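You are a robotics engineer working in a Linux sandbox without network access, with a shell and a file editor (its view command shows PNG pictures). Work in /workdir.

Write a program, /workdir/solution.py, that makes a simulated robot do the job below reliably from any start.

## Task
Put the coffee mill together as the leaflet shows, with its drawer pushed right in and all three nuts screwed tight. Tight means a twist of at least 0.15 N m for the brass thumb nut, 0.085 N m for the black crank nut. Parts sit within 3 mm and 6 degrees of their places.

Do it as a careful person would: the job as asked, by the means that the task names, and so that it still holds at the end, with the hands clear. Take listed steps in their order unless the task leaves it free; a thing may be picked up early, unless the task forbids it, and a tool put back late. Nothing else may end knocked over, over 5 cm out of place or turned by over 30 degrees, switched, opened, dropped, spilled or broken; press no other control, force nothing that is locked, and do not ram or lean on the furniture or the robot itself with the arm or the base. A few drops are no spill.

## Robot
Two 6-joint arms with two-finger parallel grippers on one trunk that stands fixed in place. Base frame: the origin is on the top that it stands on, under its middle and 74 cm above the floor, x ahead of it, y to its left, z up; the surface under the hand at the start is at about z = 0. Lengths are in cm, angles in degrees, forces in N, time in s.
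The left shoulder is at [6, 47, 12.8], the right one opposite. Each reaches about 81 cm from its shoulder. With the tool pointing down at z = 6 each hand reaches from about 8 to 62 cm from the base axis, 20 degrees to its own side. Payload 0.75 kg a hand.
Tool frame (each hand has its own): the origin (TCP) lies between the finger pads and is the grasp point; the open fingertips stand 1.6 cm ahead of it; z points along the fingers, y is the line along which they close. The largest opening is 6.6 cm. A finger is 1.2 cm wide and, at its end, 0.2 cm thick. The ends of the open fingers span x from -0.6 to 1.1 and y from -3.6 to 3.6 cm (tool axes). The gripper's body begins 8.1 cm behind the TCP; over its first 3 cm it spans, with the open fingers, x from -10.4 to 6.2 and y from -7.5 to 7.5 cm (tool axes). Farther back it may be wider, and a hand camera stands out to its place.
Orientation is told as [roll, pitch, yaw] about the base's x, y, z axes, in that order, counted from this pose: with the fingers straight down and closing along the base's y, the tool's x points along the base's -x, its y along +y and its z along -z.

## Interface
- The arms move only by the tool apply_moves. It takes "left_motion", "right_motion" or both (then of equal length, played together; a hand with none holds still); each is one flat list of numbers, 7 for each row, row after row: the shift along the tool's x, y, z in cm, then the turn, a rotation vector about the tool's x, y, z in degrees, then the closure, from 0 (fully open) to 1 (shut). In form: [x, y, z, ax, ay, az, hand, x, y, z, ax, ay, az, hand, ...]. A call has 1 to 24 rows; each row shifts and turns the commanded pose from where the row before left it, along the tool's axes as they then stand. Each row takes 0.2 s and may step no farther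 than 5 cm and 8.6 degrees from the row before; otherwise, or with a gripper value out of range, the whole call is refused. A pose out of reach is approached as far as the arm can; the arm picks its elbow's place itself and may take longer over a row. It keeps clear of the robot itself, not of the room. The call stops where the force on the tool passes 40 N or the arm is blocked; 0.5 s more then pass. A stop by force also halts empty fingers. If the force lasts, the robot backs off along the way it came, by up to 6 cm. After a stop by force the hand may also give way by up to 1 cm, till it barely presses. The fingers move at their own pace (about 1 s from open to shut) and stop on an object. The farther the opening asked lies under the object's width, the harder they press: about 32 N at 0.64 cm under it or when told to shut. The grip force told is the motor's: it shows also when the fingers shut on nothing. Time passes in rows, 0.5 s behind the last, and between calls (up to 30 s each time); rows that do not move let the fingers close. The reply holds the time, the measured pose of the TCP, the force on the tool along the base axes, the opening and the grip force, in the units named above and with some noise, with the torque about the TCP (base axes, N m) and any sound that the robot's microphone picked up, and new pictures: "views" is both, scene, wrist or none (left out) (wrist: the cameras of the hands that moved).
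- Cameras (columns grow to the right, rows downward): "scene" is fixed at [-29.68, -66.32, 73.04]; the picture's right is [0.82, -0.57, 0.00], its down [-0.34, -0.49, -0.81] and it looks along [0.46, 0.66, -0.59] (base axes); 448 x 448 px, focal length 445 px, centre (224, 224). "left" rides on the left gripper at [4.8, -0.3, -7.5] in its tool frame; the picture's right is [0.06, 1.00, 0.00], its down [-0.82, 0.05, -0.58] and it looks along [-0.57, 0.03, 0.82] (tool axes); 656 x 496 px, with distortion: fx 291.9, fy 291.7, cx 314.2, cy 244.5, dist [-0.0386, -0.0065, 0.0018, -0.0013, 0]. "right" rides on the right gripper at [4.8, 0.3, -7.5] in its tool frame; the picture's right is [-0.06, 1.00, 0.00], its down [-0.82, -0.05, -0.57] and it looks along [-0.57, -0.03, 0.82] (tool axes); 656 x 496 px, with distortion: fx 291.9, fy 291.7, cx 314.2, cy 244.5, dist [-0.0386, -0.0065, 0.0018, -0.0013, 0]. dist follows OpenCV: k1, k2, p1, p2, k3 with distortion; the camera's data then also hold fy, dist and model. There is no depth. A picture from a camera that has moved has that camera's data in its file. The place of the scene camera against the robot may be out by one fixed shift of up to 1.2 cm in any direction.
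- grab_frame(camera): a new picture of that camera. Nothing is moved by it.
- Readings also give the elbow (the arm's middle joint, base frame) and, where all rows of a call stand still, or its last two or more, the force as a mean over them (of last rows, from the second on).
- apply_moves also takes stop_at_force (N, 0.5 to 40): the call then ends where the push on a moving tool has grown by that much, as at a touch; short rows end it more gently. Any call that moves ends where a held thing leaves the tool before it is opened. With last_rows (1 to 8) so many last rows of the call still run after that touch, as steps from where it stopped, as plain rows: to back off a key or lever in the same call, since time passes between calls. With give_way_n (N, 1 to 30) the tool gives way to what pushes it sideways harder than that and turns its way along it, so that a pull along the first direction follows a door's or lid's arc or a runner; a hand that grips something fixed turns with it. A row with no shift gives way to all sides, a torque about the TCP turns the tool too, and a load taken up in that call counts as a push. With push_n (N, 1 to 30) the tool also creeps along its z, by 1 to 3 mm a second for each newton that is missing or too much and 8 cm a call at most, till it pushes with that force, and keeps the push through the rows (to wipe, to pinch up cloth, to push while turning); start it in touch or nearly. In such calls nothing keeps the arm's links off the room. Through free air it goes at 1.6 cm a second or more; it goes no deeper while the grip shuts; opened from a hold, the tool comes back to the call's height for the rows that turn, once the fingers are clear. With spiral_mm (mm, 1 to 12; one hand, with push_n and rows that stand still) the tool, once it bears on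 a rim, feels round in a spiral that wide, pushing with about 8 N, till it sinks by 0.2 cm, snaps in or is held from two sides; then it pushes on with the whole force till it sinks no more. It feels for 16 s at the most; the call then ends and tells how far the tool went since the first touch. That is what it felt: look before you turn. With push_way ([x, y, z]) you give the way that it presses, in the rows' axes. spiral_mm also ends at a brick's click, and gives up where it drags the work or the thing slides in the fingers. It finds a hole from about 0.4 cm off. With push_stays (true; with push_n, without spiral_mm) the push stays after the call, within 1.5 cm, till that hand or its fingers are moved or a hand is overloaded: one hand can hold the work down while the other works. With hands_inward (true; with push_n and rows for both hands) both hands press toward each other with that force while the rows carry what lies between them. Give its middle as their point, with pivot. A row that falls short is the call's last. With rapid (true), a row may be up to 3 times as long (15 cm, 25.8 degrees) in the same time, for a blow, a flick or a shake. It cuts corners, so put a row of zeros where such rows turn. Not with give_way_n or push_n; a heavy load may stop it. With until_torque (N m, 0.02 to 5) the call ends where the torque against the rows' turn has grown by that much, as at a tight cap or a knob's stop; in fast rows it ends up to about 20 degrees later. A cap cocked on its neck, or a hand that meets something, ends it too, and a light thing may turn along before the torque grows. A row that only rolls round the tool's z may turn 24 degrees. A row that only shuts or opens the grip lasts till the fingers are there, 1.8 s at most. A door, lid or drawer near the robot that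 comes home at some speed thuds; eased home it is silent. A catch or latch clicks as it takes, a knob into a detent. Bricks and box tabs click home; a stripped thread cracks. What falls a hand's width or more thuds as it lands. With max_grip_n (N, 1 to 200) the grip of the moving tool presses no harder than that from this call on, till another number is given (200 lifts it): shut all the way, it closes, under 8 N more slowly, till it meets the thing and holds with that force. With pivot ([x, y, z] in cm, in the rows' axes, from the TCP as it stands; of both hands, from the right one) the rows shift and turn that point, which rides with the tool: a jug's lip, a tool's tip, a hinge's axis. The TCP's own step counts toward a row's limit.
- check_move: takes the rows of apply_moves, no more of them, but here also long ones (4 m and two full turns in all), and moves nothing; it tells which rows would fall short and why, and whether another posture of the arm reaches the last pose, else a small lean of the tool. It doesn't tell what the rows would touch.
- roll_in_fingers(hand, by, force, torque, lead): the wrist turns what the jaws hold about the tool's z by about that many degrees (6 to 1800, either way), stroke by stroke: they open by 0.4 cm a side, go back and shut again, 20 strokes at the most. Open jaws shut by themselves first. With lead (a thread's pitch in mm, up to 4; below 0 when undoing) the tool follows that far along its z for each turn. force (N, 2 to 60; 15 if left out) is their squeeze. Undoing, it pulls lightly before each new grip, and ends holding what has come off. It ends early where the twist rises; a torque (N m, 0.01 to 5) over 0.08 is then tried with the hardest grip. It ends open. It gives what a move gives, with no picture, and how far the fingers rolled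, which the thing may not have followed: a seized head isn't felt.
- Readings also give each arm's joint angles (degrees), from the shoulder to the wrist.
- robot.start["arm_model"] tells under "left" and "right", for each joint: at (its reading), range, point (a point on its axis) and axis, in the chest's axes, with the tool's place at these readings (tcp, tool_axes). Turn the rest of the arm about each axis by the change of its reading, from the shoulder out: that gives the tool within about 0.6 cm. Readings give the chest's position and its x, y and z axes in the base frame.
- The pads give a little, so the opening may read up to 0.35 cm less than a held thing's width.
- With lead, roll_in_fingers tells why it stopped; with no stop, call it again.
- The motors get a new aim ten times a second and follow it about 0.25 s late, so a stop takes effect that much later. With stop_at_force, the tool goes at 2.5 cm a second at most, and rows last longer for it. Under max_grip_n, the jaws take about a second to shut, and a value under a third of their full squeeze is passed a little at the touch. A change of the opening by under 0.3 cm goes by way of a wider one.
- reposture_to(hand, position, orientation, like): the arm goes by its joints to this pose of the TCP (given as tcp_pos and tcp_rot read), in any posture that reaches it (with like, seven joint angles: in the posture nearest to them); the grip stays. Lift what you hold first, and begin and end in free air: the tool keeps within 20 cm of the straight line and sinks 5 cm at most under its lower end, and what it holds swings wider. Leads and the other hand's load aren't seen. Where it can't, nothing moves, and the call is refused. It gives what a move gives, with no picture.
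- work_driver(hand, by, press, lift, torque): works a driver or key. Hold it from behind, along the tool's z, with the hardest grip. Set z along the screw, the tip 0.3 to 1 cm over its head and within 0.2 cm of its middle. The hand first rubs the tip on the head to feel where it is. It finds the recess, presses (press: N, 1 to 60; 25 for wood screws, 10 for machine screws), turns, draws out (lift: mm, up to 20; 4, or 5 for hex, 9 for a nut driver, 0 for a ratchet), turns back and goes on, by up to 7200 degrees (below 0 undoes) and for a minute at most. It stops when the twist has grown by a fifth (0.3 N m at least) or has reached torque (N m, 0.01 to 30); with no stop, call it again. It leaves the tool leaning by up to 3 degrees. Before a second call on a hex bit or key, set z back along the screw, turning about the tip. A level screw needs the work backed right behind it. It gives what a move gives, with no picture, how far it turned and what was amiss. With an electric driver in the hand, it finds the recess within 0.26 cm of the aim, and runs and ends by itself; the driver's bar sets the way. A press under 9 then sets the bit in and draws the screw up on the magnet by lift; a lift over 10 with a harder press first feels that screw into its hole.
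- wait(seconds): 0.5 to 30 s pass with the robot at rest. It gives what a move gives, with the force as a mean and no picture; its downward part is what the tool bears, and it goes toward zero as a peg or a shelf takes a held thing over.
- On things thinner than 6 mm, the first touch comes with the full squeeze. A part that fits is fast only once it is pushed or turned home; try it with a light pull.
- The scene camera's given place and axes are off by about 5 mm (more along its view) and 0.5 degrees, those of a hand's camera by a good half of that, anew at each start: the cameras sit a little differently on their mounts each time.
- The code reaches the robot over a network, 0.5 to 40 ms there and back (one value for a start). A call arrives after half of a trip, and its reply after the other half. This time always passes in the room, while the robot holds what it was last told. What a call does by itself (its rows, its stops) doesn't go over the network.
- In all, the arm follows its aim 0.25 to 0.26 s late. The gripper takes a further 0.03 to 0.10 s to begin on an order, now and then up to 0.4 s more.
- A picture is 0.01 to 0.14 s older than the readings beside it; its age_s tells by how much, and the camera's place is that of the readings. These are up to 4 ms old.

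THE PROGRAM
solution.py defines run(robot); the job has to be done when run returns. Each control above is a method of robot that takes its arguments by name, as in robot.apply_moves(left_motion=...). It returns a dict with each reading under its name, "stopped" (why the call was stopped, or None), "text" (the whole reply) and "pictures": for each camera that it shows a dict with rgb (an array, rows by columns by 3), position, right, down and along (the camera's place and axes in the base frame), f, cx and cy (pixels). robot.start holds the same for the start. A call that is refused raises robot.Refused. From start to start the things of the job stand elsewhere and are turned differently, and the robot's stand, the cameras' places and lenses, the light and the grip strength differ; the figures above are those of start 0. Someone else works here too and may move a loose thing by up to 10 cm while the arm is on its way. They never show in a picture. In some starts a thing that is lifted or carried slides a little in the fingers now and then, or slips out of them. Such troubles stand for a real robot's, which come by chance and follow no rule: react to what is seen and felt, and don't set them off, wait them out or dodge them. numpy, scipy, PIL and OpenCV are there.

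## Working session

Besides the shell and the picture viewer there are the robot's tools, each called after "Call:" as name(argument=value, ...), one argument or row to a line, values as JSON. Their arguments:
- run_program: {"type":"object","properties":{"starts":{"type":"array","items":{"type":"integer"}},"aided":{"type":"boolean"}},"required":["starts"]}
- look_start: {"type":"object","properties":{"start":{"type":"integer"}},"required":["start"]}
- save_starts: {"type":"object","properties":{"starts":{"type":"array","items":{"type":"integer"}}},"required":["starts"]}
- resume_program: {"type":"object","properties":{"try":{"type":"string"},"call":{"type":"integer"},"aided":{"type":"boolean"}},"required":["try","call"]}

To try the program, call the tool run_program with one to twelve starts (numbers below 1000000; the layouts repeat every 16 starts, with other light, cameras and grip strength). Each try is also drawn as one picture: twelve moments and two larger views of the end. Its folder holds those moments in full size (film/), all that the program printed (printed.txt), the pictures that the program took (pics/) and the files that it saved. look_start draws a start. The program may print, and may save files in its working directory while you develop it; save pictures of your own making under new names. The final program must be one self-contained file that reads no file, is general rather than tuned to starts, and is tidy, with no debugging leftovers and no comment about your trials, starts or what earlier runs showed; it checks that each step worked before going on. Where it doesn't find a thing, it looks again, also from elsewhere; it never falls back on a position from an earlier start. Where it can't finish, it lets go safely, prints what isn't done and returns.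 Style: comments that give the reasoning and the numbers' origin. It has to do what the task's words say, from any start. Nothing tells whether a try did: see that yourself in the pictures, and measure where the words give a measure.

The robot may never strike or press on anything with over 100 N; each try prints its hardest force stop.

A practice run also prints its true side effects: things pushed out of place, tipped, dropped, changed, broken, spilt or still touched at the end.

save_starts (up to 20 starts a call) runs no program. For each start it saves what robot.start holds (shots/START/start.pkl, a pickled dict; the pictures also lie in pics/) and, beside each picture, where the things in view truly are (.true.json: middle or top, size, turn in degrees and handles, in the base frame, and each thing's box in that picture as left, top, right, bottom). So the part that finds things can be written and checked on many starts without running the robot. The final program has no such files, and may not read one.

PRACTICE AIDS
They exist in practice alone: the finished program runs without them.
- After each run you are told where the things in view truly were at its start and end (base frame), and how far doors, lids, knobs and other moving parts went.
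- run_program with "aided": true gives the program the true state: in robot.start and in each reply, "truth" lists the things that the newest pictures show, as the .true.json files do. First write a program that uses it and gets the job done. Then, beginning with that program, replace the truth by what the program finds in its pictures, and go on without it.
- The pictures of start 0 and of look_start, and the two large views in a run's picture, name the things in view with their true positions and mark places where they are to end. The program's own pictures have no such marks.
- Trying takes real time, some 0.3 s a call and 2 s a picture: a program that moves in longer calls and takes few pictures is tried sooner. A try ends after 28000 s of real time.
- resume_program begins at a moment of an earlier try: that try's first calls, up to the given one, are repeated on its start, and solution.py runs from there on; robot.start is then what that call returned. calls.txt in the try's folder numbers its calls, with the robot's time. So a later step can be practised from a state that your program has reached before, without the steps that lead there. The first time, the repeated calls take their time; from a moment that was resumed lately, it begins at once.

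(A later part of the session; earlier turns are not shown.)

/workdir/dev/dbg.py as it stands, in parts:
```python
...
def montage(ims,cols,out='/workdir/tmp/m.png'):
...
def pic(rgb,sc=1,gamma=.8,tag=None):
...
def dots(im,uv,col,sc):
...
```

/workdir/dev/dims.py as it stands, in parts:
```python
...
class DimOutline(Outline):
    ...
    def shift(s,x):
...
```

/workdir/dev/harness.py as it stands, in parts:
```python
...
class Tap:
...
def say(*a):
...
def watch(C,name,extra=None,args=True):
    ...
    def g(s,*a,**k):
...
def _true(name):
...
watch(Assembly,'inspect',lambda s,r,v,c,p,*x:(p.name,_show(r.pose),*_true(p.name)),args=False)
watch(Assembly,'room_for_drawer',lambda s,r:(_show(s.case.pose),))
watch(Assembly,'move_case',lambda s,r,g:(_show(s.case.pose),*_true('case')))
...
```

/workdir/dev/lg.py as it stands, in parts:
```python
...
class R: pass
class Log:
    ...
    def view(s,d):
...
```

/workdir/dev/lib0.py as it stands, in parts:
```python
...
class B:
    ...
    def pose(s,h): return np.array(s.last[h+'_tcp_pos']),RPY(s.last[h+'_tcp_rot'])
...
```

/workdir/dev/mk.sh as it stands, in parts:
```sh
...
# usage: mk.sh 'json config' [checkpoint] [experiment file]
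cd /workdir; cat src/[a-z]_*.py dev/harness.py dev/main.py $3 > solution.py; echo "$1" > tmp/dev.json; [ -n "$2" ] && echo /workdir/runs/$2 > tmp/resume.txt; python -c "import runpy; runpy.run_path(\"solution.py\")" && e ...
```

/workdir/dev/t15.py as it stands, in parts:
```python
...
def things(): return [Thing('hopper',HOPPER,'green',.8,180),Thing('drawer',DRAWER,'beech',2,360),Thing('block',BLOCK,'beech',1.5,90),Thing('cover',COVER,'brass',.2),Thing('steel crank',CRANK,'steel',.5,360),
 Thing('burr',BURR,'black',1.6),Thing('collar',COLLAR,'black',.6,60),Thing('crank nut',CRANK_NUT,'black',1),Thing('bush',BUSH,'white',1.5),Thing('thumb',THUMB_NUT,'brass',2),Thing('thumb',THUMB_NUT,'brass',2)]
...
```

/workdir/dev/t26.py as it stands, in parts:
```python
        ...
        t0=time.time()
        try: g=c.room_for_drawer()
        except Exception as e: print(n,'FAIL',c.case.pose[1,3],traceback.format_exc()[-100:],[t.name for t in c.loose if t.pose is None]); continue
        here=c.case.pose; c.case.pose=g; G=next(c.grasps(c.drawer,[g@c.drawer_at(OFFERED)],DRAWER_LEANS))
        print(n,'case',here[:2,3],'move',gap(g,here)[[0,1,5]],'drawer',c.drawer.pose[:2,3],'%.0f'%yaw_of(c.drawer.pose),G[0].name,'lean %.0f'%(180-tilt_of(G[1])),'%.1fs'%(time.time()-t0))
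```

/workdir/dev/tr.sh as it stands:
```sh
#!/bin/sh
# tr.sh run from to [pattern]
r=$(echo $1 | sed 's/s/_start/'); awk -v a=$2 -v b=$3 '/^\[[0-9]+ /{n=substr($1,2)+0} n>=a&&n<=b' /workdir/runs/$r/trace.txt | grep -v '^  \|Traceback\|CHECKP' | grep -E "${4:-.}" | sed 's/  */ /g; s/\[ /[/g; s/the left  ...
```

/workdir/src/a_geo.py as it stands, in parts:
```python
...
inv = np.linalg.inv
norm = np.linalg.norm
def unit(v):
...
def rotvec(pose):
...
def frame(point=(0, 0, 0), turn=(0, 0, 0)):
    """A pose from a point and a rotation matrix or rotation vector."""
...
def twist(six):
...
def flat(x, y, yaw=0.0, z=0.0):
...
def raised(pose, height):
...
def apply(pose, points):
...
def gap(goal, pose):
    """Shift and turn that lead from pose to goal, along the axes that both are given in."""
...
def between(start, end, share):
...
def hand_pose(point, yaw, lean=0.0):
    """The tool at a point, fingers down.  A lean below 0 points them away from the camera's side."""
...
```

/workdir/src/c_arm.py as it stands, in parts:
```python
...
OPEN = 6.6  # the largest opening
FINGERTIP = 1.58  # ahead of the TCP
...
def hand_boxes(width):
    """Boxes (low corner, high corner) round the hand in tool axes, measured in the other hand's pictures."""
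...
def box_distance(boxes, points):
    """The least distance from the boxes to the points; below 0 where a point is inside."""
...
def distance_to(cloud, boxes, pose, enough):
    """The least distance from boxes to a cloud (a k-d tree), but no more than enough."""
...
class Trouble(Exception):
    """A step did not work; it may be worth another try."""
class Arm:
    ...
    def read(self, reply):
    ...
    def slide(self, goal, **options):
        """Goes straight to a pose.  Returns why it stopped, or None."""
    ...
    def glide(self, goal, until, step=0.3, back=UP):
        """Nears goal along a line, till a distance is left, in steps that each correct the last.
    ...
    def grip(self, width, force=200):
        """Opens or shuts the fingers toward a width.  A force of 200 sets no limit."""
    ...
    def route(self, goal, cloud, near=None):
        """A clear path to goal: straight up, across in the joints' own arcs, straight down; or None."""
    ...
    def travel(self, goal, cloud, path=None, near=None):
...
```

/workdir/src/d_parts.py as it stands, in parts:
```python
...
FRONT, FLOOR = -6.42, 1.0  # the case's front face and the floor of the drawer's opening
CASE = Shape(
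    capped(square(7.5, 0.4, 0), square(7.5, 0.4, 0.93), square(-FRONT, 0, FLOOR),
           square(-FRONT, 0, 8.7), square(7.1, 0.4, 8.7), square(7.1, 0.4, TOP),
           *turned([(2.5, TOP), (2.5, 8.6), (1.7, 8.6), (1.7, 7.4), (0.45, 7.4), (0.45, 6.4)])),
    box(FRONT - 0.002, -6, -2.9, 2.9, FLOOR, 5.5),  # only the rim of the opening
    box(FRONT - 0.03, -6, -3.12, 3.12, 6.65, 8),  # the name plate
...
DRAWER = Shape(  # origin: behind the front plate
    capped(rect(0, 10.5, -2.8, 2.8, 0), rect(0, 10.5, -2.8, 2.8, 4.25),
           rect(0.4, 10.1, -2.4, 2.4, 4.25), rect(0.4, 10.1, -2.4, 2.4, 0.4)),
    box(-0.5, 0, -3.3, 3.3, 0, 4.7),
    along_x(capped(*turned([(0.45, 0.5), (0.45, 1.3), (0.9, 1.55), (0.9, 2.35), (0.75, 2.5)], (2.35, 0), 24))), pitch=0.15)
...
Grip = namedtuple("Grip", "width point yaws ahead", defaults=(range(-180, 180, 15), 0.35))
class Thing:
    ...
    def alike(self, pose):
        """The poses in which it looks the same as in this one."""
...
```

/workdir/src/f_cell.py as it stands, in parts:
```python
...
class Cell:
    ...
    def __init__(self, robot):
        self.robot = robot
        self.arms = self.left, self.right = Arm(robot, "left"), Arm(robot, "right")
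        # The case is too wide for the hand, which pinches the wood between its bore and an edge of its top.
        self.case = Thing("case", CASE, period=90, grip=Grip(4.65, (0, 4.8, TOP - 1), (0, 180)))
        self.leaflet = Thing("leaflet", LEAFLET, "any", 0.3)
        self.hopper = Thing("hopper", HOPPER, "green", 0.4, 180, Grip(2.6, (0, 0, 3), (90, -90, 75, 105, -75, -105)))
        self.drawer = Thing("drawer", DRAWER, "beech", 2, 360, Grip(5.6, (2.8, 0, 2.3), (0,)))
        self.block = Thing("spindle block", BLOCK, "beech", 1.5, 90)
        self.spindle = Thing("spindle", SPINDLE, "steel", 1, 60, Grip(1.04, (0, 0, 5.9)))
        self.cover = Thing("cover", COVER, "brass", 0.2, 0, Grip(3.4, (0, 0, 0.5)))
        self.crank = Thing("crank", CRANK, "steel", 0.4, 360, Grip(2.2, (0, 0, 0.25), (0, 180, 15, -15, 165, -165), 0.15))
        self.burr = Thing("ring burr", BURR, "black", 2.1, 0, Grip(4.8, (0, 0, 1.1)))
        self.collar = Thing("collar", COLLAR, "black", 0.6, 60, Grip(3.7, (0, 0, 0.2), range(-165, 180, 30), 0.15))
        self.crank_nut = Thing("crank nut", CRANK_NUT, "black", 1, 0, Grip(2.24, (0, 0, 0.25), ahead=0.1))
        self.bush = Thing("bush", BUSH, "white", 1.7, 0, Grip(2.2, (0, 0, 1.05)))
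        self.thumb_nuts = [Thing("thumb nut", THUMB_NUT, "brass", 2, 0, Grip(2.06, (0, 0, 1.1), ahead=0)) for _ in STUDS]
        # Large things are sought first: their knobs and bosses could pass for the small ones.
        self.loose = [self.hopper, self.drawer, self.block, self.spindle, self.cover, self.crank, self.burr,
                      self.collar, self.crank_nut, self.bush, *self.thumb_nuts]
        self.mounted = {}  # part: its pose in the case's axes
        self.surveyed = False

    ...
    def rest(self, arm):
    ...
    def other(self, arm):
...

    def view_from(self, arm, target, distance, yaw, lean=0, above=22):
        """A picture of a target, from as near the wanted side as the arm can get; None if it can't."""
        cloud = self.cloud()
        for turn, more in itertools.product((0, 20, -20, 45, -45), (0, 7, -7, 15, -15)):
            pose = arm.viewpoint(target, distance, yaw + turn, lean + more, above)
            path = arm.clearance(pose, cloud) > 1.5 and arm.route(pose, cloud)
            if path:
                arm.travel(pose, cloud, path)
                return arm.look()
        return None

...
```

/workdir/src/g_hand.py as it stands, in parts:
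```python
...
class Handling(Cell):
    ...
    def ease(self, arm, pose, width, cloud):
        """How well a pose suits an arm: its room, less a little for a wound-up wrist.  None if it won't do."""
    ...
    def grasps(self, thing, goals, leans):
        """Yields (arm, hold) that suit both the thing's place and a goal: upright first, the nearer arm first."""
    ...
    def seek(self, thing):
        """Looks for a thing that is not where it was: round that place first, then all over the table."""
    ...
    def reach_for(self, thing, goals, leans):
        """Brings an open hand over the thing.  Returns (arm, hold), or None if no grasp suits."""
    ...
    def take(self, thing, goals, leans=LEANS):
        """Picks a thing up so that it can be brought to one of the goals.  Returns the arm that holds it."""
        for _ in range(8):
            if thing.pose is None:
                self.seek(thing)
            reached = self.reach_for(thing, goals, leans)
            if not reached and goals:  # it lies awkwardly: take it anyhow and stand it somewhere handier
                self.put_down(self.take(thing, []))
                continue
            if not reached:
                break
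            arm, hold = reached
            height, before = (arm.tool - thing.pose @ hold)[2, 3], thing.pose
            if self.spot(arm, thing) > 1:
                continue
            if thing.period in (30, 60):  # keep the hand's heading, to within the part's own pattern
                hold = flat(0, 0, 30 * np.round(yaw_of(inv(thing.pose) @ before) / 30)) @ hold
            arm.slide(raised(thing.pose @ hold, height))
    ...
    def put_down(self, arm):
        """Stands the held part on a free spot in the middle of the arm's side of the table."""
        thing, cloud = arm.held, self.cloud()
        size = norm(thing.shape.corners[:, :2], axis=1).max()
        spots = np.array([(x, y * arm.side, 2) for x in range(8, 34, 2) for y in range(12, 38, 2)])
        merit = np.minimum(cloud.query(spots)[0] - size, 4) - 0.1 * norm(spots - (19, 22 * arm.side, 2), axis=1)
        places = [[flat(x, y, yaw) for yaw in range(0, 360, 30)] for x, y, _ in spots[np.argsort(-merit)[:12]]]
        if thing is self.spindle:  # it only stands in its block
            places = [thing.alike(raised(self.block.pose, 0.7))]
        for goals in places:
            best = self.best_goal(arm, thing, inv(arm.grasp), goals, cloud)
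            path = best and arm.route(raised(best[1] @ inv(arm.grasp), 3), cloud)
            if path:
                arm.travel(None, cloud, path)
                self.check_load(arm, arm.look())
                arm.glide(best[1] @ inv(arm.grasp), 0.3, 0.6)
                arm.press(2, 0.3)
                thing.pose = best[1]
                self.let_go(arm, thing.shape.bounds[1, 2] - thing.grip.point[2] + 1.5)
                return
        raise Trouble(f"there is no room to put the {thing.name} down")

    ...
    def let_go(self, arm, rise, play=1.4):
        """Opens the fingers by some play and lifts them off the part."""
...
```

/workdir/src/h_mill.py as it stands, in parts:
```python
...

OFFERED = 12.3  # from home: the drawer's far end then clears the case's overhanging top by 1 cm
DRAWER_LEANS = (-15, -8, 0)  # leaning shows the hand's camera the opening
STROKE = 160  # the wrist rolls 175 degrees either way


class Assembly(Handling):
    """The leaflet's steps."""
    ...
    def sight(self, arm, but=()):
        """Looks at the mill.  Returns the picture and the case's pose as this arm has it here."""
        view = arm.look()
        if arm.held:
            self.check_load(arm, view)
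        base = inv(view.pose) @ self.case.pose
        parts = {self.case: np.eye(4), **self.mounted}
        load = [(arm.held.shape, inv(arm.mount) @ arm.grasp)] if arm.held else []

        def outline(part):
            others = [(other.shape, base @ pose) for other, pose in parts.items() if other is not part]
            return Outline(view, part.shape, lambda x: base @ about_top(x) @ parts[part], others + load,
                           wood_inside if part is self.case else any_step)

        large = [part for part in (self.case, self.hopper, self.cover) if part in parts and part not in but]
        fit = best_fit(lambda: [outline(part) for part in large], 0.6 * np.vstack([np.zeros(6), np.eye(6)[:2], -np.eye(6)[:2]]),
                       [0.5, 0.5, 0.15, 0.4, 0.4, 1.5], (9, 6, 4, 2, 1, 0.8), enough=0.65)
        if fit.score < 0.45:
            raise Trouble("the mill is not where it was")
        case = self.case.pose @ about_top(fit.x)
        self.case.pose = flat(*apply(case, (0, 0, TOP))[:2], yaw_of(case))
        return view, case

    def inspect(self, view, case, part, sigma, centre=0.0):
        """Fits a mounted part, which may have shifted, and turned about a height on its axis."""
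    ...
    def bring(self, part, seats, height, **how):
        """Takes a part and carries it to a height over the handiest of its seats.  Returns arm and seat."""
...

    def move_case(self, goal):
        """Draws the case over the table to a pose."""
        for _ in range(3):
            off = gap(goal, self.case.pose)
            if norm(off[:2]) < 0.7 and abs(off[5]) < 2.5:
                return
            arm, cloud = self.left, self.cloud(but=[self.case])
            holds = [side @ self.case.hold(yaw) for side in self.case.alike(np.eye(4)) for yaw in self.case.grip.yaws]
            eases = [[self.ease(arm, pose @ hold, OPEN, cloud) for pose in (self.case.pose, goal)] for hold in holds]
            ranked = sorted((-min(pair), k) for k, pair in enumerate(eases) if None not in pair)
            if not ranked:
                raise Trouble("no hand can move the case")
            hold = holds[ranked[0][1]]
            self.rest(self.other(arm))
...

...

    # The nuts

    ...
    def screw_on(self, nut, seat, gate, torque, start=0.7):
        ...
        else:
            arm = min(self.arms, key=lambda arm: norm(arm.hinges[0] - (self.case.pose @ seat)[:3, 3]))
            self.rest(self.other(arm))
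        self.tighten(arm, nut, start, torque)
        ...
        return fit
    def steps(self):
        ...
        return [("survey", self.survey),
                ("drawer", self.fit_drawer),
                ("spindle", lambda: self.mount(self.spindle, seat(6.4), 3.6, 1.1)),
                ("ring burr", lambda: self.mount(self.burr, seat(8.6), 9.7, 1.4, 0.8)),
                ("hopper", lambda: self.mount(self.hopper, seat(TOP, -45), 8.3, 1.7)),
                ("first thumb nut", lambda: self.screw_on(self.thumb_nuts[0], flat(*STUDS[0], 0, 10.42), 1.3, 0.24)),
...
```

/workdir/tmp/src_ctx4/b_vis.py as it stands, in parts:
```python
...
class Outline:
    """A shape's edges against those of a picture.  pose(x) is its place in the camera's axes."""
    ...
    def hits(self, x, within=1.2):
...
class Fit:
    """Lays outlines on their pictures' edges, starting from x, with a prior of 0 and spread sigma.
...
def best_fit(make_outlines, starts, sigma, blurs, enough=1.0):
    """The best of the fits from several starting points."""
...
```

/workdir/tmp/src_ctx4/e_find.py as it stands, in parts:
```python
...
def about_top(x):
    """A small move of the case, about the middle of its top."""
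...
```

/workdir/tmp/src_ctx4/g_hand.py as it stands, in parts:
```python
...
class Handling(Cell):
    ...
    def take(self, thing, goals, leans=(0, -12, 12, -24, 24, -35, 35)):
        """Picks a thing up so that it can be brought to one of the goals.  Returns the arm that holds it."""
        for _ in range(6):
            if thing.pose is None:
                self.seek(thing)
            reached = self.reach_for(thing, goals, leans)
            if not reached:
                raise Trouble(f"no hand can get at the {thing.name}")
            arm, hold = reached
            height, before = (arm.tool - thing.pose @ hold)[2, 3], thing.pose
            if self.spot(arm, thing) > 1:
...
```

```bash
cd /workdir; for r in 017s0 017s1 017s4 018s0 018s1 018s6; do echo == $r; W=175 dev/tr.sh $r 0 3000 'inspect' | grep -v ' spindle (' | cut -d' ' -f2,5- ; done | head -70; cd dev; python t30.py
```

```text
== 017s0
196] fit 0.86/359 [-0.03 0.03 0.09 -0.8 0.14 0.17] ring burr (-0.03 0.03 8.69 y2.6 t0.8) TRUE [18.5, 2.0] y-87 t0 z8.6
264] fit 0.80/842 [0.08 0. 0.08 -0.28 -0.3 0.85] hopper (0.06 -0.06 10.08 y-44.8 t0.4) TRUE [18.6, 1.9] y135 t0 z10.0
== 017s1
== 017s4
191] fit 0.80/375 [-0.03 0.05 0.11 -0.61 -0.03 -0. ] ring burr (-0.02 0.05 8.71 y-13.0 t0.6) TRUE [18.5, 2.1] y-87 t0 z8.6
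263] fit 0.79/833 [-0.1 -0.04 0.08 -0.59 -0.51 3.2 ] hopper (-0.10 0.05 10.08 y-44.4 t0.8) TRUE [18.4, 2.1] y135 t0 z10.0
564] fit 0.63/151 [-0.02 -0.1 0.47 3.99 -0.57 0.21] thumb nut (-5.54 5.67 10.89 y150.2 t4.0) TRUE [12.4, 6.8] y-84 t0 z10.8
== 018s0
176] fit 0.83/381 [0.01 -0.04 0.13 -0.33 0.6 0.07] ring burr (0.01 -0.04 8.73 y0.1 t0.7) TRUE [18.5, 1.9] y-86 t0 z8.6
221] fit 0.80/829 [0.1 -0.05 0.11 0.09 0.09 0.03] hopper (0.03 -0.11 10.11 y-45.0 t0.1) TRUE [18.5, 1.9] y135 t0 z10.0
367] fit 0.70/126 [-0. -0.01 0.09 0.03 -0.32 0.08] thumb nut (-5.59 5.61 10.51 y150.1 t0.3) TRUE [11.7, 6.9] y83 t0 z10.5
501] fit 0.76/141 [0.01 -0.01 0.14 -0.01 0.1 0.2 ] thumb nut (5.62 -5.60 10.56 y45.2 t0.1) TRUE [23.4, -3.7] y-49 t0 z10.5
550] fit 0.72/144 [0. -0.04 0.09 0.98 0.26 -0.04] bush (0.00 -0.04 13.29 y-0.0 t1.0) TRUE [17.6, 1.6] y-121 t0 z13.2
609] fit 0.86/471 [-0.15 0.01 0.09 -0.33 -0.85 -0.02] cover (-0.14 -0.03 14.09 y15.0 t0.9) TRUE [17.6, 1.5] y-87 t0 z14.0
656] fit 0.82/186 [-0.11 0.15 -0.25 -2.15 -1.89 -1.3 ] collar (-0.17 0.07 15.00 y28.7 t2.9) TRUE [17.6, 1.6] y-58 t0 z15.2
711] fit 0.71/420 [0.01 -0.2 0.05 3.82 0.26 0.97] crank (-0.20 -0.01 16.20 y-89.0 t3.8) TRUE [17.7, 0.5] y-86 t0 z16.1
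932] fit 0.39/71 [0.03 0. -0.2 0.03 0.18 -0.01] crank nut (-0.02 0.02 16.88 y135.0 t0.2) TRUE [17.7, 1.6] y-90 t1 z17.6
== 018s1
== 018s6
171] fit 0.85/372 [-0.03 -0.02 0.11 -0.86 0.27 0.2 ] ring burr (-0.03 -0.02 8.71 y0.2 t0.9) TRUE [18.5, 2.0] y-113 t0 z8.6
234] fit 0.82/843 [-0.04 -0.04 0.08 -0.17 -0.5 0.25] hopper (-0.05 0.00 10.08 y-44.8 t0.5) TRUE [18.4, 2.0] y135 t0 z10.0
365] fit 0.70/137 [-0.01 0.02 0.16 0.2 0.14 -0.02] thumb nut (-5.62 5.60 10.58 y60.0 t0.2) TRUE [12.6, 7.5] y-32 t0 z10.5
480] fit 0.77/141 [-0.01 0.01 0.24 -0.22 0.03 0.03] thumb nut (5.58 -5.60 10.66 y45.0 t0.2) TRUE [23.8, -3.7] y-92 t0 z10.5
522] fit 0.65/126 [-0.03 -0. -0.01 0.75 -0.83 -0.01] bush (-0.02 -0.02 13.19 y45.0 t1.1) TRUE [18.2, 1.9] y-60 t0 z13.2
568] fit 0.85/473 [-0.09 0.06 0.13 0.01 -0.2 0.03] cover (-0.11 0.04 14.13 y15.0 t0.2) TRUE [18.1, 1.9] y-82 t0 z14.0
605] fit 0.87/194 [-0.03 0.02 -0.24 -0.88 -0.73 -0.28] collar (-0.04 0.01 15.01 y29.7 t1.1) TRUE [18.2, 1.8] y-90 t0 z15.2
644] fit 0.87/399 [0.03 -0.09 -0.01 -0.75 0.47 0.01] crank (-0.09 -0.03 16.14 y-90.0 t0.9) TRUE [18.2, 0.8] y-90 t0 z16.1
876] fit 0.60/72 [0.02 0.03 0.06 -0.22 0.06 0.17] crank nut (-0.03 0.01 17.14 y105.2 t0.2) TRUE [18.3, 1.9] y-90 t0 z17.2
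142  0.87/272 [ 0.2  -0.09  0.13  0.04 -0.42  0.49] front [ 0.25 -0.14  0.08] | 0.82/271 [ 0.29 -0.07  0.07 -0.02 -0.08  0.27] front [ 0.29 -0.1   0.06] |
144  0.86/257 [ 0.36 -0.05  0.06 -0.25 -0.34 -0.76] front [ 0.4  -0.    0.02] | 0.82/251 [ 0.31 -0.05  0.05 -0.03 -0.06  0.26] front [ 0.32 -0.08  0.04] |
156  0.61/174 [-0.57  0.29  0.01  0.06  0.04  0.83] front [-0.58  0.2   0.02] | 0.78/207 [ 0.38 -0.06  0.04 -0.01 -0.04 -0.38] front [ 0.38 -0.02  0.03] |
158  0.62/146 [-0.52  0.    0.01  0.03  0.21  0.31] front [-0.55 -0.03  0.03] | 0.59/148 [-0.45 -0.03 -0.01 -0.02  0.1  -0.16] front [-0.46 -0.01  0.  ] |
160  0.65/168 [-0.57 -0.3   0.05  0.1   0.39  0.58] front [-0.62 -0.35  0.09] | 0.58/164 [-0.53  0.01  0.05  0.    0.18  0.07] front [-0.55  0.    0.07] |
162  0.82/243 [ 0.21 -0.09  0.11  0.01 -0.28  0.58] front [ 0.25 -0.16  0.08] | 0.84/242 [ 0.23 -0.1   0.09 -0.03 -0.09  0.47] front [ 0.24 -0.15  0.08] |
178  0.82/168 [ 0.39 -0.05 -0.   -0.37 -0.01 -0.32] front [ 0.39 -0.06 -0.01] | 0.83/168 [ 0.37 -0.04  0.01 -0.09 -0.04 -0.01] front [ 0.37 -0.05  0.01] |
181  0.83/165 [ 0.36 -0.03  0.03 -0.37 -0.02 -0.47] front [ 0.37 -0.02  0.02] | 0.76/164 [ 0.3  -0.03  0.06 -0.04 -0.06  0.06] front [ 0.31 -0.04  0.06] |
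```

```bash
cd /workdir/dev; cat > t32.py <<'E'
from lg import *
L=Log('020_start2'); ref=flat(21.35,-1.73,-31.1); ims=[]
for n in (142,158,160,178):
    v=L.view(n); d=v.d; a=v.arm
    fits=[f for f in L.D['fits'] if f[0][0]==n and f[0][1]=='DRAWER']; g=d['grasp']
    middle=frame((.35,0,FINGERTIP-.4)); x=max(fits,key=lambda f:f[0][2])[0][5]; g=middle@twist(x)@inv(middle)@g
    load=[(DRAWER,inv(a.mount)@g)]; base=inv(v.pose)@ref
    for bl in ((9,6,4,2,1,.8),(5,3,2,1,.8),(3,2,1,.8)):
      s='%d '%n
      for x0 in (-.9,-.6,-.3,0,.3,.6,.9):
        fit=Fit([Outline(v,CASE,lambda x:base@about_top(x),load,wood_inside)],[x0,0,0,0,0,0],[.5,.5,.15,.4,.4,1.5],bl)
        s+=' %.2f/%d %.2f|'%(fit.score,fit.count,fit.x[0])
      print(s)
    fit=Fit([Outline(v,CASE,lambda x:base@about_top(x),load,wood_inside)],[.35,0,0,0,0,0],[.5,.5,.15,.4,.4,1.5],(3,2,1,.8)); o=fit.outlines[0]
    im=pic(v.rgb,1.5,.6); P=o.at+o.across*o.shift(fit.x)[:,None]; h=o.hits(fit.x); dots(im,P[h],(0,255,255),1.5); dots(im,P[~h],(255,0,255),1.5); ims.append(im[:480,150:850])
montage(ims,2)
E
python t32.py
```

```text
142  0.87/273 0.21| 0.88/274 0.19| 0.87/272 0.20| 0.87/272 0.20| 0.87/272 0.20| 0.87/272 0.20| 0.88/275 0.19|
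142  0.49/221 -0.59| 0.49/222 -0.59| 0.87/274 0.20| 0.87/277 0.19| 0.88/272 0.20| 0.88/272 0.20| 0.88/272 0.20|
142  0.52/216 -0.59| 0.51/217 -0.59| 0.52/246 -0.59| 0.87/278 0.19| 0.87/272 0.20| 0.87/271 0.21| 0.87/273 0.20|
158  0.61/145 -0.55| 0.62/146 -0.55| 0.62/146 -0.53| 0.62/146 -0.52| 0.62/145 -0.55| 0.61/156 -0.53| 0.60/153 -0.54|
158  0.61/155 -0.53| 0.62/146 -0.54| 0.61/153 -0.55| 0.61/145 -0.54| 0.85/179 0.39| 0.83/180 0.39| 0.83/180 0.39|
158  0.61/145 -0.54| 0.61/145 -0.55| 0.61/145 -0.55| 0.85/178 0.39| 0.85/179 0.39| 0.83/180 0.39| 0.84/181 0.39|
160  0.62/163 -0.59| 0.65/168 -0.57| 0.65/168 -0.57| 0.62/164 -0.58| 0.65/168 -0.57| 0.61/186 -0.55| 0.82/234 0.41|
160  0.63/164 -0.58| 0.65/168 -0.56| 0.64/165 -0.58| 0.63/192 -0.53| 0.82/234 0.41| 0.78/223 0.34| 0.82/234 0.41|
160  0.62/163 -0.59| 0.63/164 -0.58| 0.63/163 -0.58| 0.60/206 -0.33| 0.82/234 0.41| 0.82/233 0.41| 0.81/235 0.41|
178  0.54/155 -0.24| 0.81/166 0.39| 0.81/165 0.39| 0.82/168 0.39| 0.81/167 0.39| 0.82/168 0.39| 0.81/165 0.39|
178  0.52/161 -0.61| 0.57/154 -0.24| 0.55/156 -0.25| 0.81/166 0.39| 0.82/165 0.39| 0.82/166 0.39| 0.80/166 0.39|
178  0.41/148 -1.34| 0.59/160 -0.28| 0.58/156 -0.25| 0.54/154 -0.24| 0.81/165 0.39| 0.80/166 0.38| 0.81/166 0.39|
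```

View /workdir/tmp/m.png

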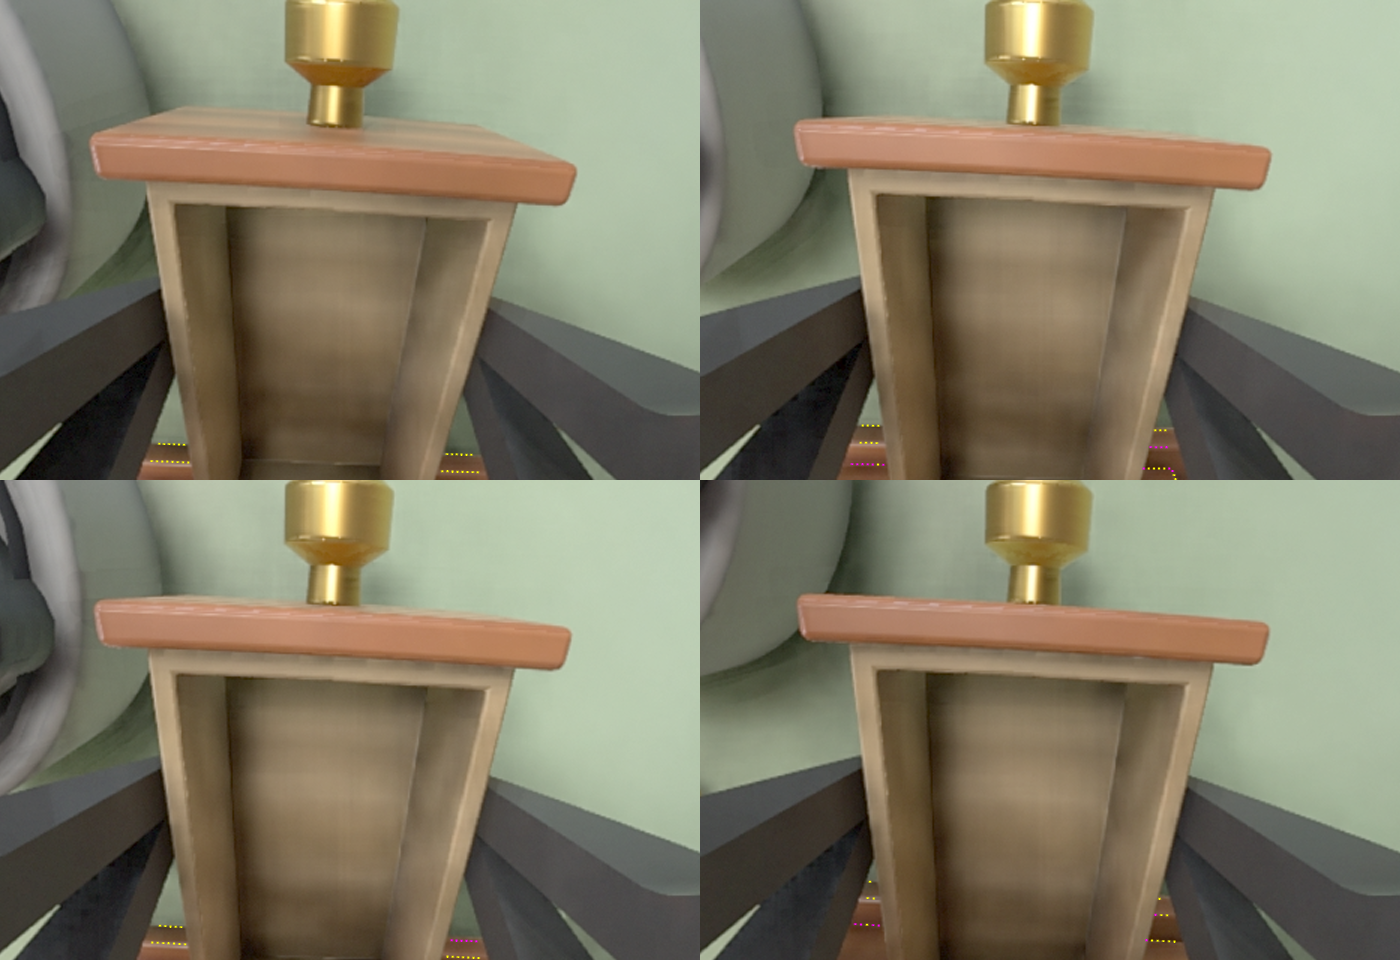

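```bash
cd /workdir && cp -r src tmp/src_ctx5 && python - <<'E'
import re
p='src/h_mill.py'; s=open(p).read()

s=s.replace('''OFFERED = 12.3  # from home: the drawer's far end then clears the case's overhanging top by 1 cm
DRAWER_LEANS = (-15, -8, 0)  # leaning shows the hand's camera the opening
''','''OFFERED = 12.3  # from home: the drawer's far end then clears the case's overhanging top by 1 cm
ENTERED = 5.3  # from home: the fingers that hold the drawer then are 0.6 cm from that top
DRAWER_LEAN = -15  # shows the hand's camera the opening, and lets the fingers get nearer to it
''')

old=s[s.index("        fit = best_fit(lambda: [outline(part) for part in large]"):s.index("        if fit.score < 0.45:")]
s=s.replace(old,'''
        def fitted(steps, blurs):
            starts = [np.zeros(6)] + [sign * np.eye(6)[k] * step for k, step in steps.items() for sign in (1, -1)]
            return best_fit(lambda: [outline(part) for part in large], starts, [0.5, 0.5, 0.15, 0.4, 0.4, 2], blurs, 0.75)

        # A wide search can take one of the case's parallel edges for the next, so narrow ones come first.
        fit = fitted({0: 0.6, 1: 0.6}, (5, 3, 2, 1, 0.8))
        if fit.score < 0.7:
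            fit = max(fit, fitted({5: 4, 0: 1.3, 1: 1.3}, (9, 6, 4, 2, 1, 0.8)), key=lambda fit: fit.score)
''')

old=s[s.index("    def move_case(self, goal):"):s.index("    # The nuts")]
s=s.replace(old,'''    def case_is_at(self, goal, share=1.0):
        off = gap(goal, self.case.pose)
        return norm(off[:2]) < 0.8 * share and abs(off[5]) < 3 * share

    def move_case(self, goal):
        """Draws the case over the table to a pose."""
        if self.case_is_at(goal):
            return
        arm, cloud = self.left, self.cloud(but=[self.case])
        holds = [side @ self.case.hold(yaw) for side in self.case.alike(np.eye(4)) for yaw in self.case.grip.yaws]
        eases = [[self.ease(arm, pose @ hold, OPEN, cloud) for pose in (self.case.pose, goal)] for hold in holds]
        ranked = sorted((-min(pair), k) for k, pair in enumerate(eases) if None not in pair)
        if not ranked:
            raise Trouble("no hand can move the case")
        hold = holds[ranked[0][1]]
        self.rest(self.other(arm))
        arm.closure = 0.0
        arm.travel(raised(self.case.pose @ hold, 4), self.cloud())
        case = self.sight(arm)[1]
        arm.slide(raised(case @ hold, 3))
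        if not arm.glide(case @ hold, 0, 0.6):
            raise Trouble("the fingers don't get into the case's bore")
        arm.grip(0)
        if abs(arm.width - self.case.grip.width) < 0.5:
            for _ in range(4):  # the case turns some 5 degrees in the pinch before it follows
                arm.slide(goal @ inv(self.case.pose) @ arm.tool, pace=0.25)
                self.case.pose = goal
                self.sight(arm)
                if self.case_is_at(goal, 0.4):
                    break
        self.let_go(arm, 4)
        self.sight(arm)
        if not self.case_is_at(goal):
            raise Trouble("the case has not followed the hand")

    def drawer_at(self, distance):
        """The drawer's pose in the case's axes when it is a distance from home."""
        return flat(FRONT - distance, 0, 0, FLOOR)

    def can_offer(self, arm, case):
        """Whether an arm can hold the drawer before the opening of a case that stands so."""
        here, self.case.pose = self.case.pose, case
        offered, cloud = case @ self.drawer_at(OFFERED), self.cloud(but=[self.drawer])
        self.case.pose = here
        tool = offered @ self.drawer.hold(0, DRAWER_LEAN)
        return (distance_to(cloud, DRAWER.bounds[None], raised(offered, 1), 1) > 0.6
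                and self.ease(arm, raised(tool, 1.5), OPEN, cloud) is not None and arm.route(raised(tool, 1), cloud))

    def room_for_drawer(self, arm):
        """The case's nearest pose in which the drawer can be offered to it: the mast stands close before its front."""
        here, others = self.case.pose, self.cloud(but=[self.case])
        without_drawer = self.cloud(but=[self.case, self.drawer])
        least = min(0.8, distance_to(others, CASE.bounds[None], here, 1))
        moves = itertools.product(range(-2, 8), range(-6, 7), range(-60, 61, 4))
        for dx, dy, turn in sorted(moves, key=lambda move: norm(np.divide(move, (4, 4, 25)))):
            case = frame((dx, dy, 0)) @ here @ flat(0, 0, turn)
            if (distance_to(without_drawer, DRAWER.bounds[None], case @ self.drawer_at(OFFERED), 2) >= 1.5
                    and all(distance_to(others, CASE.bounds[None], between(here, case, share), 1) >= least
                            for share in (1, 0.7, 0.4))
                    and all(self.can_offer(arm, case @ flat(0, 0, error)) for error in (3, -3))):
                return case
        raise Trouble("there is no room to put the drawer in")

    def enter_drawer(self, arm):
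        """Rests the held drawer's far end on the ledge before the opening, and slides it half way in."""
        length = DRAWER.bounds[1, 0]
        dipped = frame((length, 0, -0.05), (0, 1.5, 0)) @ frame((-length, 0, 0))  # so that the far end finds the floor
        for aside in (0, 0, 0.1, -0.1, 0.2, -0.2):  # the opening leaves it about 0.1 cm a side
            for _ in range(3):
                case = self.sight(arm)[1]
                back, slope = -case[:3, 0], unit(case[:3, 2] * 0.6 - case[:3, 0])
                ledge = case @ self.drawer_at(length + 0.5) @ frame((0, aside, 0)) @ dipped @ inv(arm.grasp)
                off = gap(frame(1.5 * slope) @ ledge, arm.tool)
                arm.slide(frame(1.5 * slope) @ ledge)
                if norm(off[:3]) < 0.5 and norm(off[3:]) < 1.5:
                    break
            arm.glide(ledge, 0, back=slope)
            arm.glide(frame(-1.9 * back) @ ledge, 0, back=back)
            drawer = inv(self.sight(arm)[1]) @ arm.tool @ arm.grasp
            say("ENTER", drawer[:3, 3], rotvec(drawer), *_true("drawer"), *_true("case"))
            if drawer[0, 3] + length > FRONT + 0.6:  # else it has only pushed the case along
                arm.glide(frame((ENTERED - FRONT + drawer[0, 3]) * back) @ frame((arm.tool - ledge)[:3, 3] @ back * back) @ ledge,
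                          0, 0.7, back)
                return
            arm.slide(frame(1.5 * slope) @ ledge, pace=0.4)
        raise Trouble("the drawer does not go in")

    def fit_drawer(self):
        """Turns the case clear of the mast and puts the drawer half way in."""
        if self.case_home is None:  # a little toward the middle, so that both arms reach all of it
            self.case_home = frame((0, -np.clip(self.case.pose[1, 3], -2, 2), 0)) @ self.case.pose
        if not any(arm.held for arm in self.arms):
            if self.drawer.pose is None:
                self.seek(self.drawer)
            arm = self.nearest_arm(self.drawer.pose)
            if not self.can_offer(arm, self.case.pose):
                self.move_case(self.room_for_drawer(arm))
        arm, _ = self.bring(self.drawer, [self.drawer_at(OFFERED)], 1, leans=[DRAWER_LEAN])
        self.enter_drawer(arm)
        self.mounted[self.drawer] = self.drawer_at(FRONT - (inv(self.sight(arm)[1]) @ arm.tool @ arm.grasp)[0, 3])
        self.let_go(arm, 3.5)

    def push_drawer(self):
        """Eases the drawer home with shut fingers on its knob, till the case itself gives way a little."""
        tip = hand_pose((DRAWER.bounds[0, 0], 0, 2.2), 0, -18) @ frame((0.2, 0, -FINGERTIP))
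        arm = self.nearest_arm(self.case.pose @ self.mounted[self.drawer])
        for _ in range(4):
            arm.closure = 0.0
            arm.travel(raised(self.case.pose @ self.mounted[self.drawer] @ frame((-1.3, 0, 0)) @ tip, 3.5), self.cloud())
            view, case = self.sight(arm)
            left = FRONT - self.inspect(view, case, self.drawer, [1, 0.05, 0.05, 0.3, 1, 0.5]).pose[0, 3]
            self.mounted[self.drawer] = self.drawer_at(left)
            say("GAP", left, *_true("drawer"), *_true("case"))
            if left < 0.15:
                return
            goal, back = case @ self.drawer_at(-0.3) @ tip, -case[:3, 0]
            arm.grip(0)
            arm.glide(case @ self.drawer_at(left + 1) @ tip, 0, 1.2)
            arm.glide(goal, 1, 0.8, back)
            arm.glide(goal, 0, 0.3, back)
            self.mounted[self.drawer] = self.drawer_at(max(0, (arm.tool - goal)[:3, 3] @ back - 0.3))
            arm.slide(frame(1.3 * back) @ arm.tool, pace=0.4)
        raise Trouble("the drawer does not go right in")

''')
s=s.replace('''            arm = min(self.arms, key=lambda arm: norm(arm.hinges[0] - (self.case.pose @ seat)[:3, 3]))
''','''            arm = self.nearest_arm(self.case.pose @ seat)
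''')
s=s.replace('''                ("drawer", self.fit_drawer),
''','''                ("drawer", self.fit_drawer),
                ("drawer right in", self.push_drawer),
                ("case back in its place", lambda: self.move_case(self.case_home)),
''')
s=s.replace('''                arm.glide(frame((ENTERED - FRONT + drawer[0, 3]) * back) @ frame((arm.tool - ledge)[:3, 3] @ back * back) @ ledge,
                          0, 0.7, back)
''','''                onward = (ledge - arm.tool)[:3, 3] @ back + FRONT - drawer[0, 3] - ENTERED
                arm.glide(frame(-onward * back) @ ledge, 0, 0.7, back)  # along the line that has worked
''')
open(p,'w').write(s)

p='src/f_cell.py'; s=open(p).read()
s=s.replace("Grip(5.6, (2.8, 0, 2.3), (0,))","Grip(5.6, (2, 0, 2.3), (0,))")
s=s.replace('''    def view_from(''','''    def nearest_arm(self, pose):
        return min(self.arms, key=lambda arm: norm(arm.hinges[0] - pose[:3, 3]))

    def view_from(''')
open(p,'w').write(s)

p='src/g_hand.py'; s=open(p).read()
s=s.replace('''        for _ in range(8):
            if thing.pose is None:
                self.seek(thing)
            reached = self.reach_for(thing, goals, leans)
            if not reached and goals:  # it lies awkwardly: take it anyhow and stand it somewhere handier
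                self.put_down(self.take(thing, []))
                continue
''','''        for _ in range(6):
            if thing.pose is None:
                self.seek(thing)
            reached = self.reach_for(thing, goals, leans)
            if not reached and goals:  # it lies awkwardly: take it anyhow and stand it somewhere handier
                self.put_down(self.take(thing, []))
                reached = self.reach_for(thing, goals, leans)
''')
s=s.replace('''        size = norm(thing.shape.corners[:, :2], axis=1).max()
''','''''').replace('''        merit = np.minimum(cloud.query(spots)[0] - size, 4) - 0.1''','''        merit = np.minimum(cloud.query(spots)[0], 8) - 0.1''')
s=s.replace('''        places = [[flat(x, y, yaw) for yaw in range(0, 360, 30)] for x, y, _ in spots[np.argsort(-merit)[:12]]]
        if thing is self.spindle:  # it only stands in its block
            places = [thing.alike(raised(self.block.pose, 0.7))]
        for goals in places:
''','''        middle = flat(*-thing.shape.bounds.mean(0)[:2])
        places = [[flat(x, y, yaw) @ middle for yaw in range(0, 360, 30)] for x, y, _ in spots[np.argsort(-merit)[:12]]]
        places = [[goal for goal in goals if distance_to(cloud, thing.shape.bounds[None], goal, 2) > 1.5] for goals in places]
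        if thing is self.spindle:  # it only stands in its block
            places = [thing.alike(raised(self.block.pose, 0.7))]
        for goals in places:
''')
open(p,'w').write(s)

p='dev/harness.py'; s=open(p).read()
s=s.replace("watch(Assembly,'room_for_drawer',lambda s,r:","watch(Assembly,'room_for_drawer',lambda s,r,a:")
open(p,'w').write(s)
p='dev/t26.py'; s=open(p).read()
s=s.replace("c.room_for_drawer()","c.room_for_drawer(c.left)").replace("G=next(c.grasps(c.drawer,[g@c.drawer_at(OFFERED)],DRAWER_LEANS))","G=next(c.grasps(c.drawer,[g@c.drawer_at(OFFERED)],[DRAWER_LEAN]),(c.case,np.eye(4)))")
open(p,'w').write(s)
E
cd dev; python t26.py 0 1 2 3 4 5 6 7 8 9 10 11 12 13 14 15
```

```text
0 case [18.5  2. ] move [  2.   1. -24.] drawer [ 5.1  15.46] 2 left lean 15 1.3s
0 case [18.5 -3. ] move [  1.   2. -36.] drawer [ 5.1  15.46] 2 left lean 15 2.1s
1 case [18.5  2. ] move [  1.   1. -24.] drawer [ 6.5 16.7] 0 left lean 15 1.1s
1 case [18.5 -3. ] move [  2.   3. -32.] drawer [ 6.5 16.7] 0 left lean 15 1.9s
2 case [18.5 -3. ] move [  1.   1. -40.] drawer [ 8.52 11.55] 5 left lean 15 2.0s
3 case [18.5  2. ] move [  1.   1. -24.] drawer [-1.5  19.97] -1 left lean 15 1.3s
4 case [18.5  2. ] move [  1.   1. -24.] drawer [ 2.33 16.21] 7 left lean 15 1.3s
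4 case [18.5 -3. ] move [  1.   2. -36.] drawer [ 2.33 16.21] 7 left lean 15 2.1s
5 case [18.5  2. ] move [  1.   1. -24.] drawer [ 9.4  17.74] -2 left lean 15 1.3s
5 case [18.5 -3. ] move [  1.   2. -36.] drawer [ 9.4  17.74] -2 left lean 15 2.1s
6 case [18.5  2. ] move [  2.   1. -24.] drawer [ 5.77 19.28] -28 left lean 15 1.2s
6 case [18.5 -3. ] move [  1.   2. -36.] drawer [ 5.77 19.28] -28 left lean 15 2.2s
7 case [18.5  2. ] move [  3.  -1. -32.] drawer [ 4.64 14.44] -15 left lean 15 2.0s
7 case [18.5 -3. ] move [  1.   2. -36.] drawer [ 4.64 14.44] -15 left lean 15 1.9s
8 case [18.5  2. ] move [  0.   0. -28.] drawer [12.1 16. ] 0 case lean 180 1.2s
8 case [18.5 -3. ] move [  1.   2. -36.] drawer [12.1 16. ] 0 left lean 15 2.1s
9 case [18.5 -3. ] move [  1.   2. -36.] drawer [-0.8  12.13] 1 left lean 15 2.4s
10 case [18.5  2. ] move [  1.   1. -24.] drawer [ 5.87 19.16] -11 left lean 15 1.3s
11 case [18.5  2. ] move [  1.   1. -24.] drawer [ 9.37 15.41] 25 left lean 15 1.1s
11 case [18.5 -3. ] move [  1.   2. -36.] drawer [ 9.37 15.41] 25 left lean 15 1.8s
12 case [18.5  2. ] move [  1.   1. -24.] drawer [ 9.71 16.42] 4 left lean 15 1.0s
12 case [18.5 -3. ] move [  1.   2. -36.] drawer [ 9.71 16.42] 4 left lean 15 1.8s
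13 case [18.5  2. ] move [  1.   2. -24.] drawer [ 6.31 17.42] 4 left lean 15 1.2s
14 case [18.5  2. ] move [  1.   1. -24.] drawer [ 4.22 15.25] 5 left lean 15 1.1s
14 case [18.5 -3. ] move [  1.   2. -36.] drawer [ 4.22 15.25] 5 left lean 15 1.9s
15 case [18.5  2. ] move [  1.   1. -24.] drawer [-2.    9.97] -1 left lean 15 1.3s
15 case [18.5 -3. ] move [  1.   2. -36.] drawer [-2.    9.97] -1 left lean 15 2.0s
```

```bash
cd /workdir && python - <<'E'
p='src/h_mill.py'; s=open(p).read()
s=s.replace('''        moves = itertools.product(range(-2, 8), range(-6, 7), range(-60, 61, 4))
''','''        picking = inv(self.drawer.pose @ self.drawer.hold(0, DRAWER_LEAN))
        moves = itertools.product(range(-2, 8), range(-6, 7), range(-60, 61, 4))
''')
s=s.replace('''                    and all(self.can_offer(arm''','''                    and box_distance(hand_boxes(OPEN), apply(picking @ case, CASE.cloud[::3])) > 1
                    and all(self.can_offer(arm''')
open(p,'w').write(s)
E
cd dev; python t26.py 2 8 12 5
cat > t33.py <<'E'
from lg import *
import glob,time
for run in sys.argv[1:]:
    L=Log(run); r=R(); r.start=L.D['start']; c=Assembly(r); things=[c.case,c.leaflet,*c.loose]
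    cks=sorted((pickle.load(open(f,'rb')) for f in glob.glob(f'/workdir/runs/{run}/ck_*.pkl')),key=lambda k:k['n'])
    ns=sorted({o[0] for f in L.D['fits'] for o in f if o[1]=='CASE'}); out=[]
    for n in ns:
        ck=[k for k in cks if k['n']<n][-1]; v=L.view(n); a=v.arm; d=v.d
        c.mounted={things[k[1]]:p for k,p in ck['state'][0]['mounted'][1]}
        if c.case.pose is None or ck['n']>last: c.case.pose=ck['state'][3]['pose']
        last=n; a.held=d['held'] and next(t for t in things if t.name==d['held']); a.grasp=d['grasp']; a.width=d['width']
        old=max((o for f in L.D['fits'] for o in f if o[0]==n and o[1]=='CASE'),key=lambda o:o[2])
        got=[]; bf=S.best_fit
        def rec(*x,**k): f=bf(*x,**k); got.append(f); return f
        S.best_fit=rec; t=time.time()
        try: view,case=c.sight(a)
        except Trouble as e: print(n,e); S.best_fit=bf; continue
        S.best_fit=bf; f=max((f for f in got if f.outlines[0].shape is CASE),key=lambda f:f.score); o=f.outlines[0]
        P=o.at+o.across*o.shift(f.x)[:,None]; dist=np.median(cKDTree(P).query(old[3].astype(float))[0]) if len(P) and len(old[3]) else -1
        out.append('%d %s %.2f>%.2f d%.1f %.1fs'%(n,d['tag'][:6],old[2],f.score,dist,time.time()-t))
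    print(run,' | '.join(out))
E
python t33.py 018_start0 018_start6
```

```text
2 case [18.5 -3. ] move [  1.   1. -40.] drawer [ 8.52 11.55] 5 left lean 15 1.9s
8 case [18.5  2. ] move [  2.   0. -28.] drawer [12.1 16. ] 0 left lean 15 1.4s
8 case [18.5 -3. ] move [  1.   2. -36.] drawer [12.1 16. ] 0 left lean 15 2.0s
12 case [18.5  2. ] move [  1.   1. -24.] drawer [ 9.71 16.42] 4 left lean 15 1.1s
12 case [18.5 -3. ] move [  1.   2. -36.] drawer [ 9.71 16.42] 4 left lean 15 2.1s
5 case [18.5  2. ] move [  1.   1. -24.] drawer [ 9.4  17.74] -2 left lean 15 1.2s
5 case [18.5 -3. ] move [  1.   2. -36.] drawer [ 9.4  17.74] -2 left lean 15 2.2s
468 the mill is not where it was
018_start0 87 spindl 0.79>0.77 d0.6 0.1s | 96 spindl 0.80>0.77 d0.6 0.1s | 101 spindl 0.77>0.75 d0.8 0.1s | 111 spindl 0.82>0.75 d0.3 0.3s | 130 ring b 0.95>0.94 d0.1 0.1s | 143 ring b 0.85>0.82 d0.1 0.1s | 154 ring b 0.83>0.70 d0.2 0.4s | 175 hopper 0.88>0.87 d0.2 0.2s | 187 hopper 0.88>0.89 d0.2 0.1s | 198 hopper 0.85>0.74 d0.3 0.4s | 221 first  0.67>0.68 d0.3 3.3s | 230 first  0.65>0.64 d0.5 2.9s | 288 first  0.65>0.66 d0.5 3.1s | 311 second 0.68>0.74 d1.0 1.0s | 322 second 0.65>0.69 d1.8 3.2s | 326 second 0.62>0.64 d1.2 2.9s | 373 second 0.89>0.77 d0.1 0.2s | 395 bush 0.85>0.85 d0.1 0.2s | 408 bush 0.87>0.84 d0.1 0.2s | 428 cover 0.90>0.90 d0.1 0.2s | 436 cover 0.91>0.90 d0.0 0.2s | 442 cover 0.86>0.88 d0.6 0.2s | 449 cover 0.83>0.83 d0.1 0.2s | 459 cover 0.83>0.83 d0.0 0.2s | 488 collar 0.88>0.88 d0.1 0.7s | 501 collar 0.85>0.68 d0.1 3.7s | 522 crank 0.88>0.87 d0.1 0.3s | 539 crank 0.86>0.80 d0.1 0.2s | 560 crank  0.85>0.84 d0.1 0.3s | 573 crank  0.74>0.77 d0.3 0.5s | 578 crank  0.76>0.76 d0.2 0.3s | 657 crank  0.80>0.80 d0.1 0.3s
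449 the mill is not where it was
018_start6 82 spindl 0.92>0.92 d0.1 0.6s | 91 spindl 0.94>0.94 d0.1 0.6s | 100 spindl 0.88>0.79 d0.1 0.1s | 117 ring b 0.93>0.93 d0.1 0.1s | 131 ring b 0.84>0.80 d0.1 0.1s | 142 ring b 0.87>0.70 d0.3 1.0s | 162 hopper 0.83>0.88 d0.3 0.1s | 171 hopper 0.81>0.85 d0.3 0.1s | 182 hopper 0.88>0.87 d0.1 0.1s | 187 hopper 0.83>0.85 d0.1 0.1s | 194 hopper 0.84>0.82 d0.1 0.1s | 206 hopper 0.81>0.74 d0.3 0.4s | 227 first  0.89>0.90 d0.1 0.2s | 231 first  0.86>0.88 d0.2 0.2s | 241 first  0.65>0.62 d0.5 2.4s | 289 first  0.74>0.72 d0.6 1.2s | 311 second 0.74>0.79 d0.7 0.2s | 322 second 0.66>0.66 d0.4 3.0s | 324 second 0.66>0.64 d0.4 3.1s | 368 second 0.93>0.78 d0.1 0.2s | 392 bush 0.89>0.89 d0.1 0.2s | 403 bush 0.86>0.82 d0.1 0.2s | 422 cover 0.93>0.93 d0.0 0.2s | 429 cover 0.91>0.91 d0.0 0.2s | 438 cover 0.88>0.88 d0.1 0.1s | 471 collar 0.91>0.91 d0.1 0.2s | 484 collar 0.92>0.69 d0.1 3.2s | 504 crank 0.91>0.93 d0.2 0.3s | 509 crank 0.88>0.89 d0.2 0.3s | 523 crank 0.95>0.88 d0.1 0.2s | 542 crank  0.81>0.83 d0.2 0.3s | 544 crank  0.95>0.94 d0.1 0.2s | 558 crank  0.86>0.85 d0.1 0.2s | 560 crank  0.82>0.84 d0.1 0.3s | 641 crank  0.83>0.82 d0.1 0.2s
```

```bash
cd /workdir && python dev/show.py 018s0:221,322 018s6:241,324
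```

```text
(no output)
```

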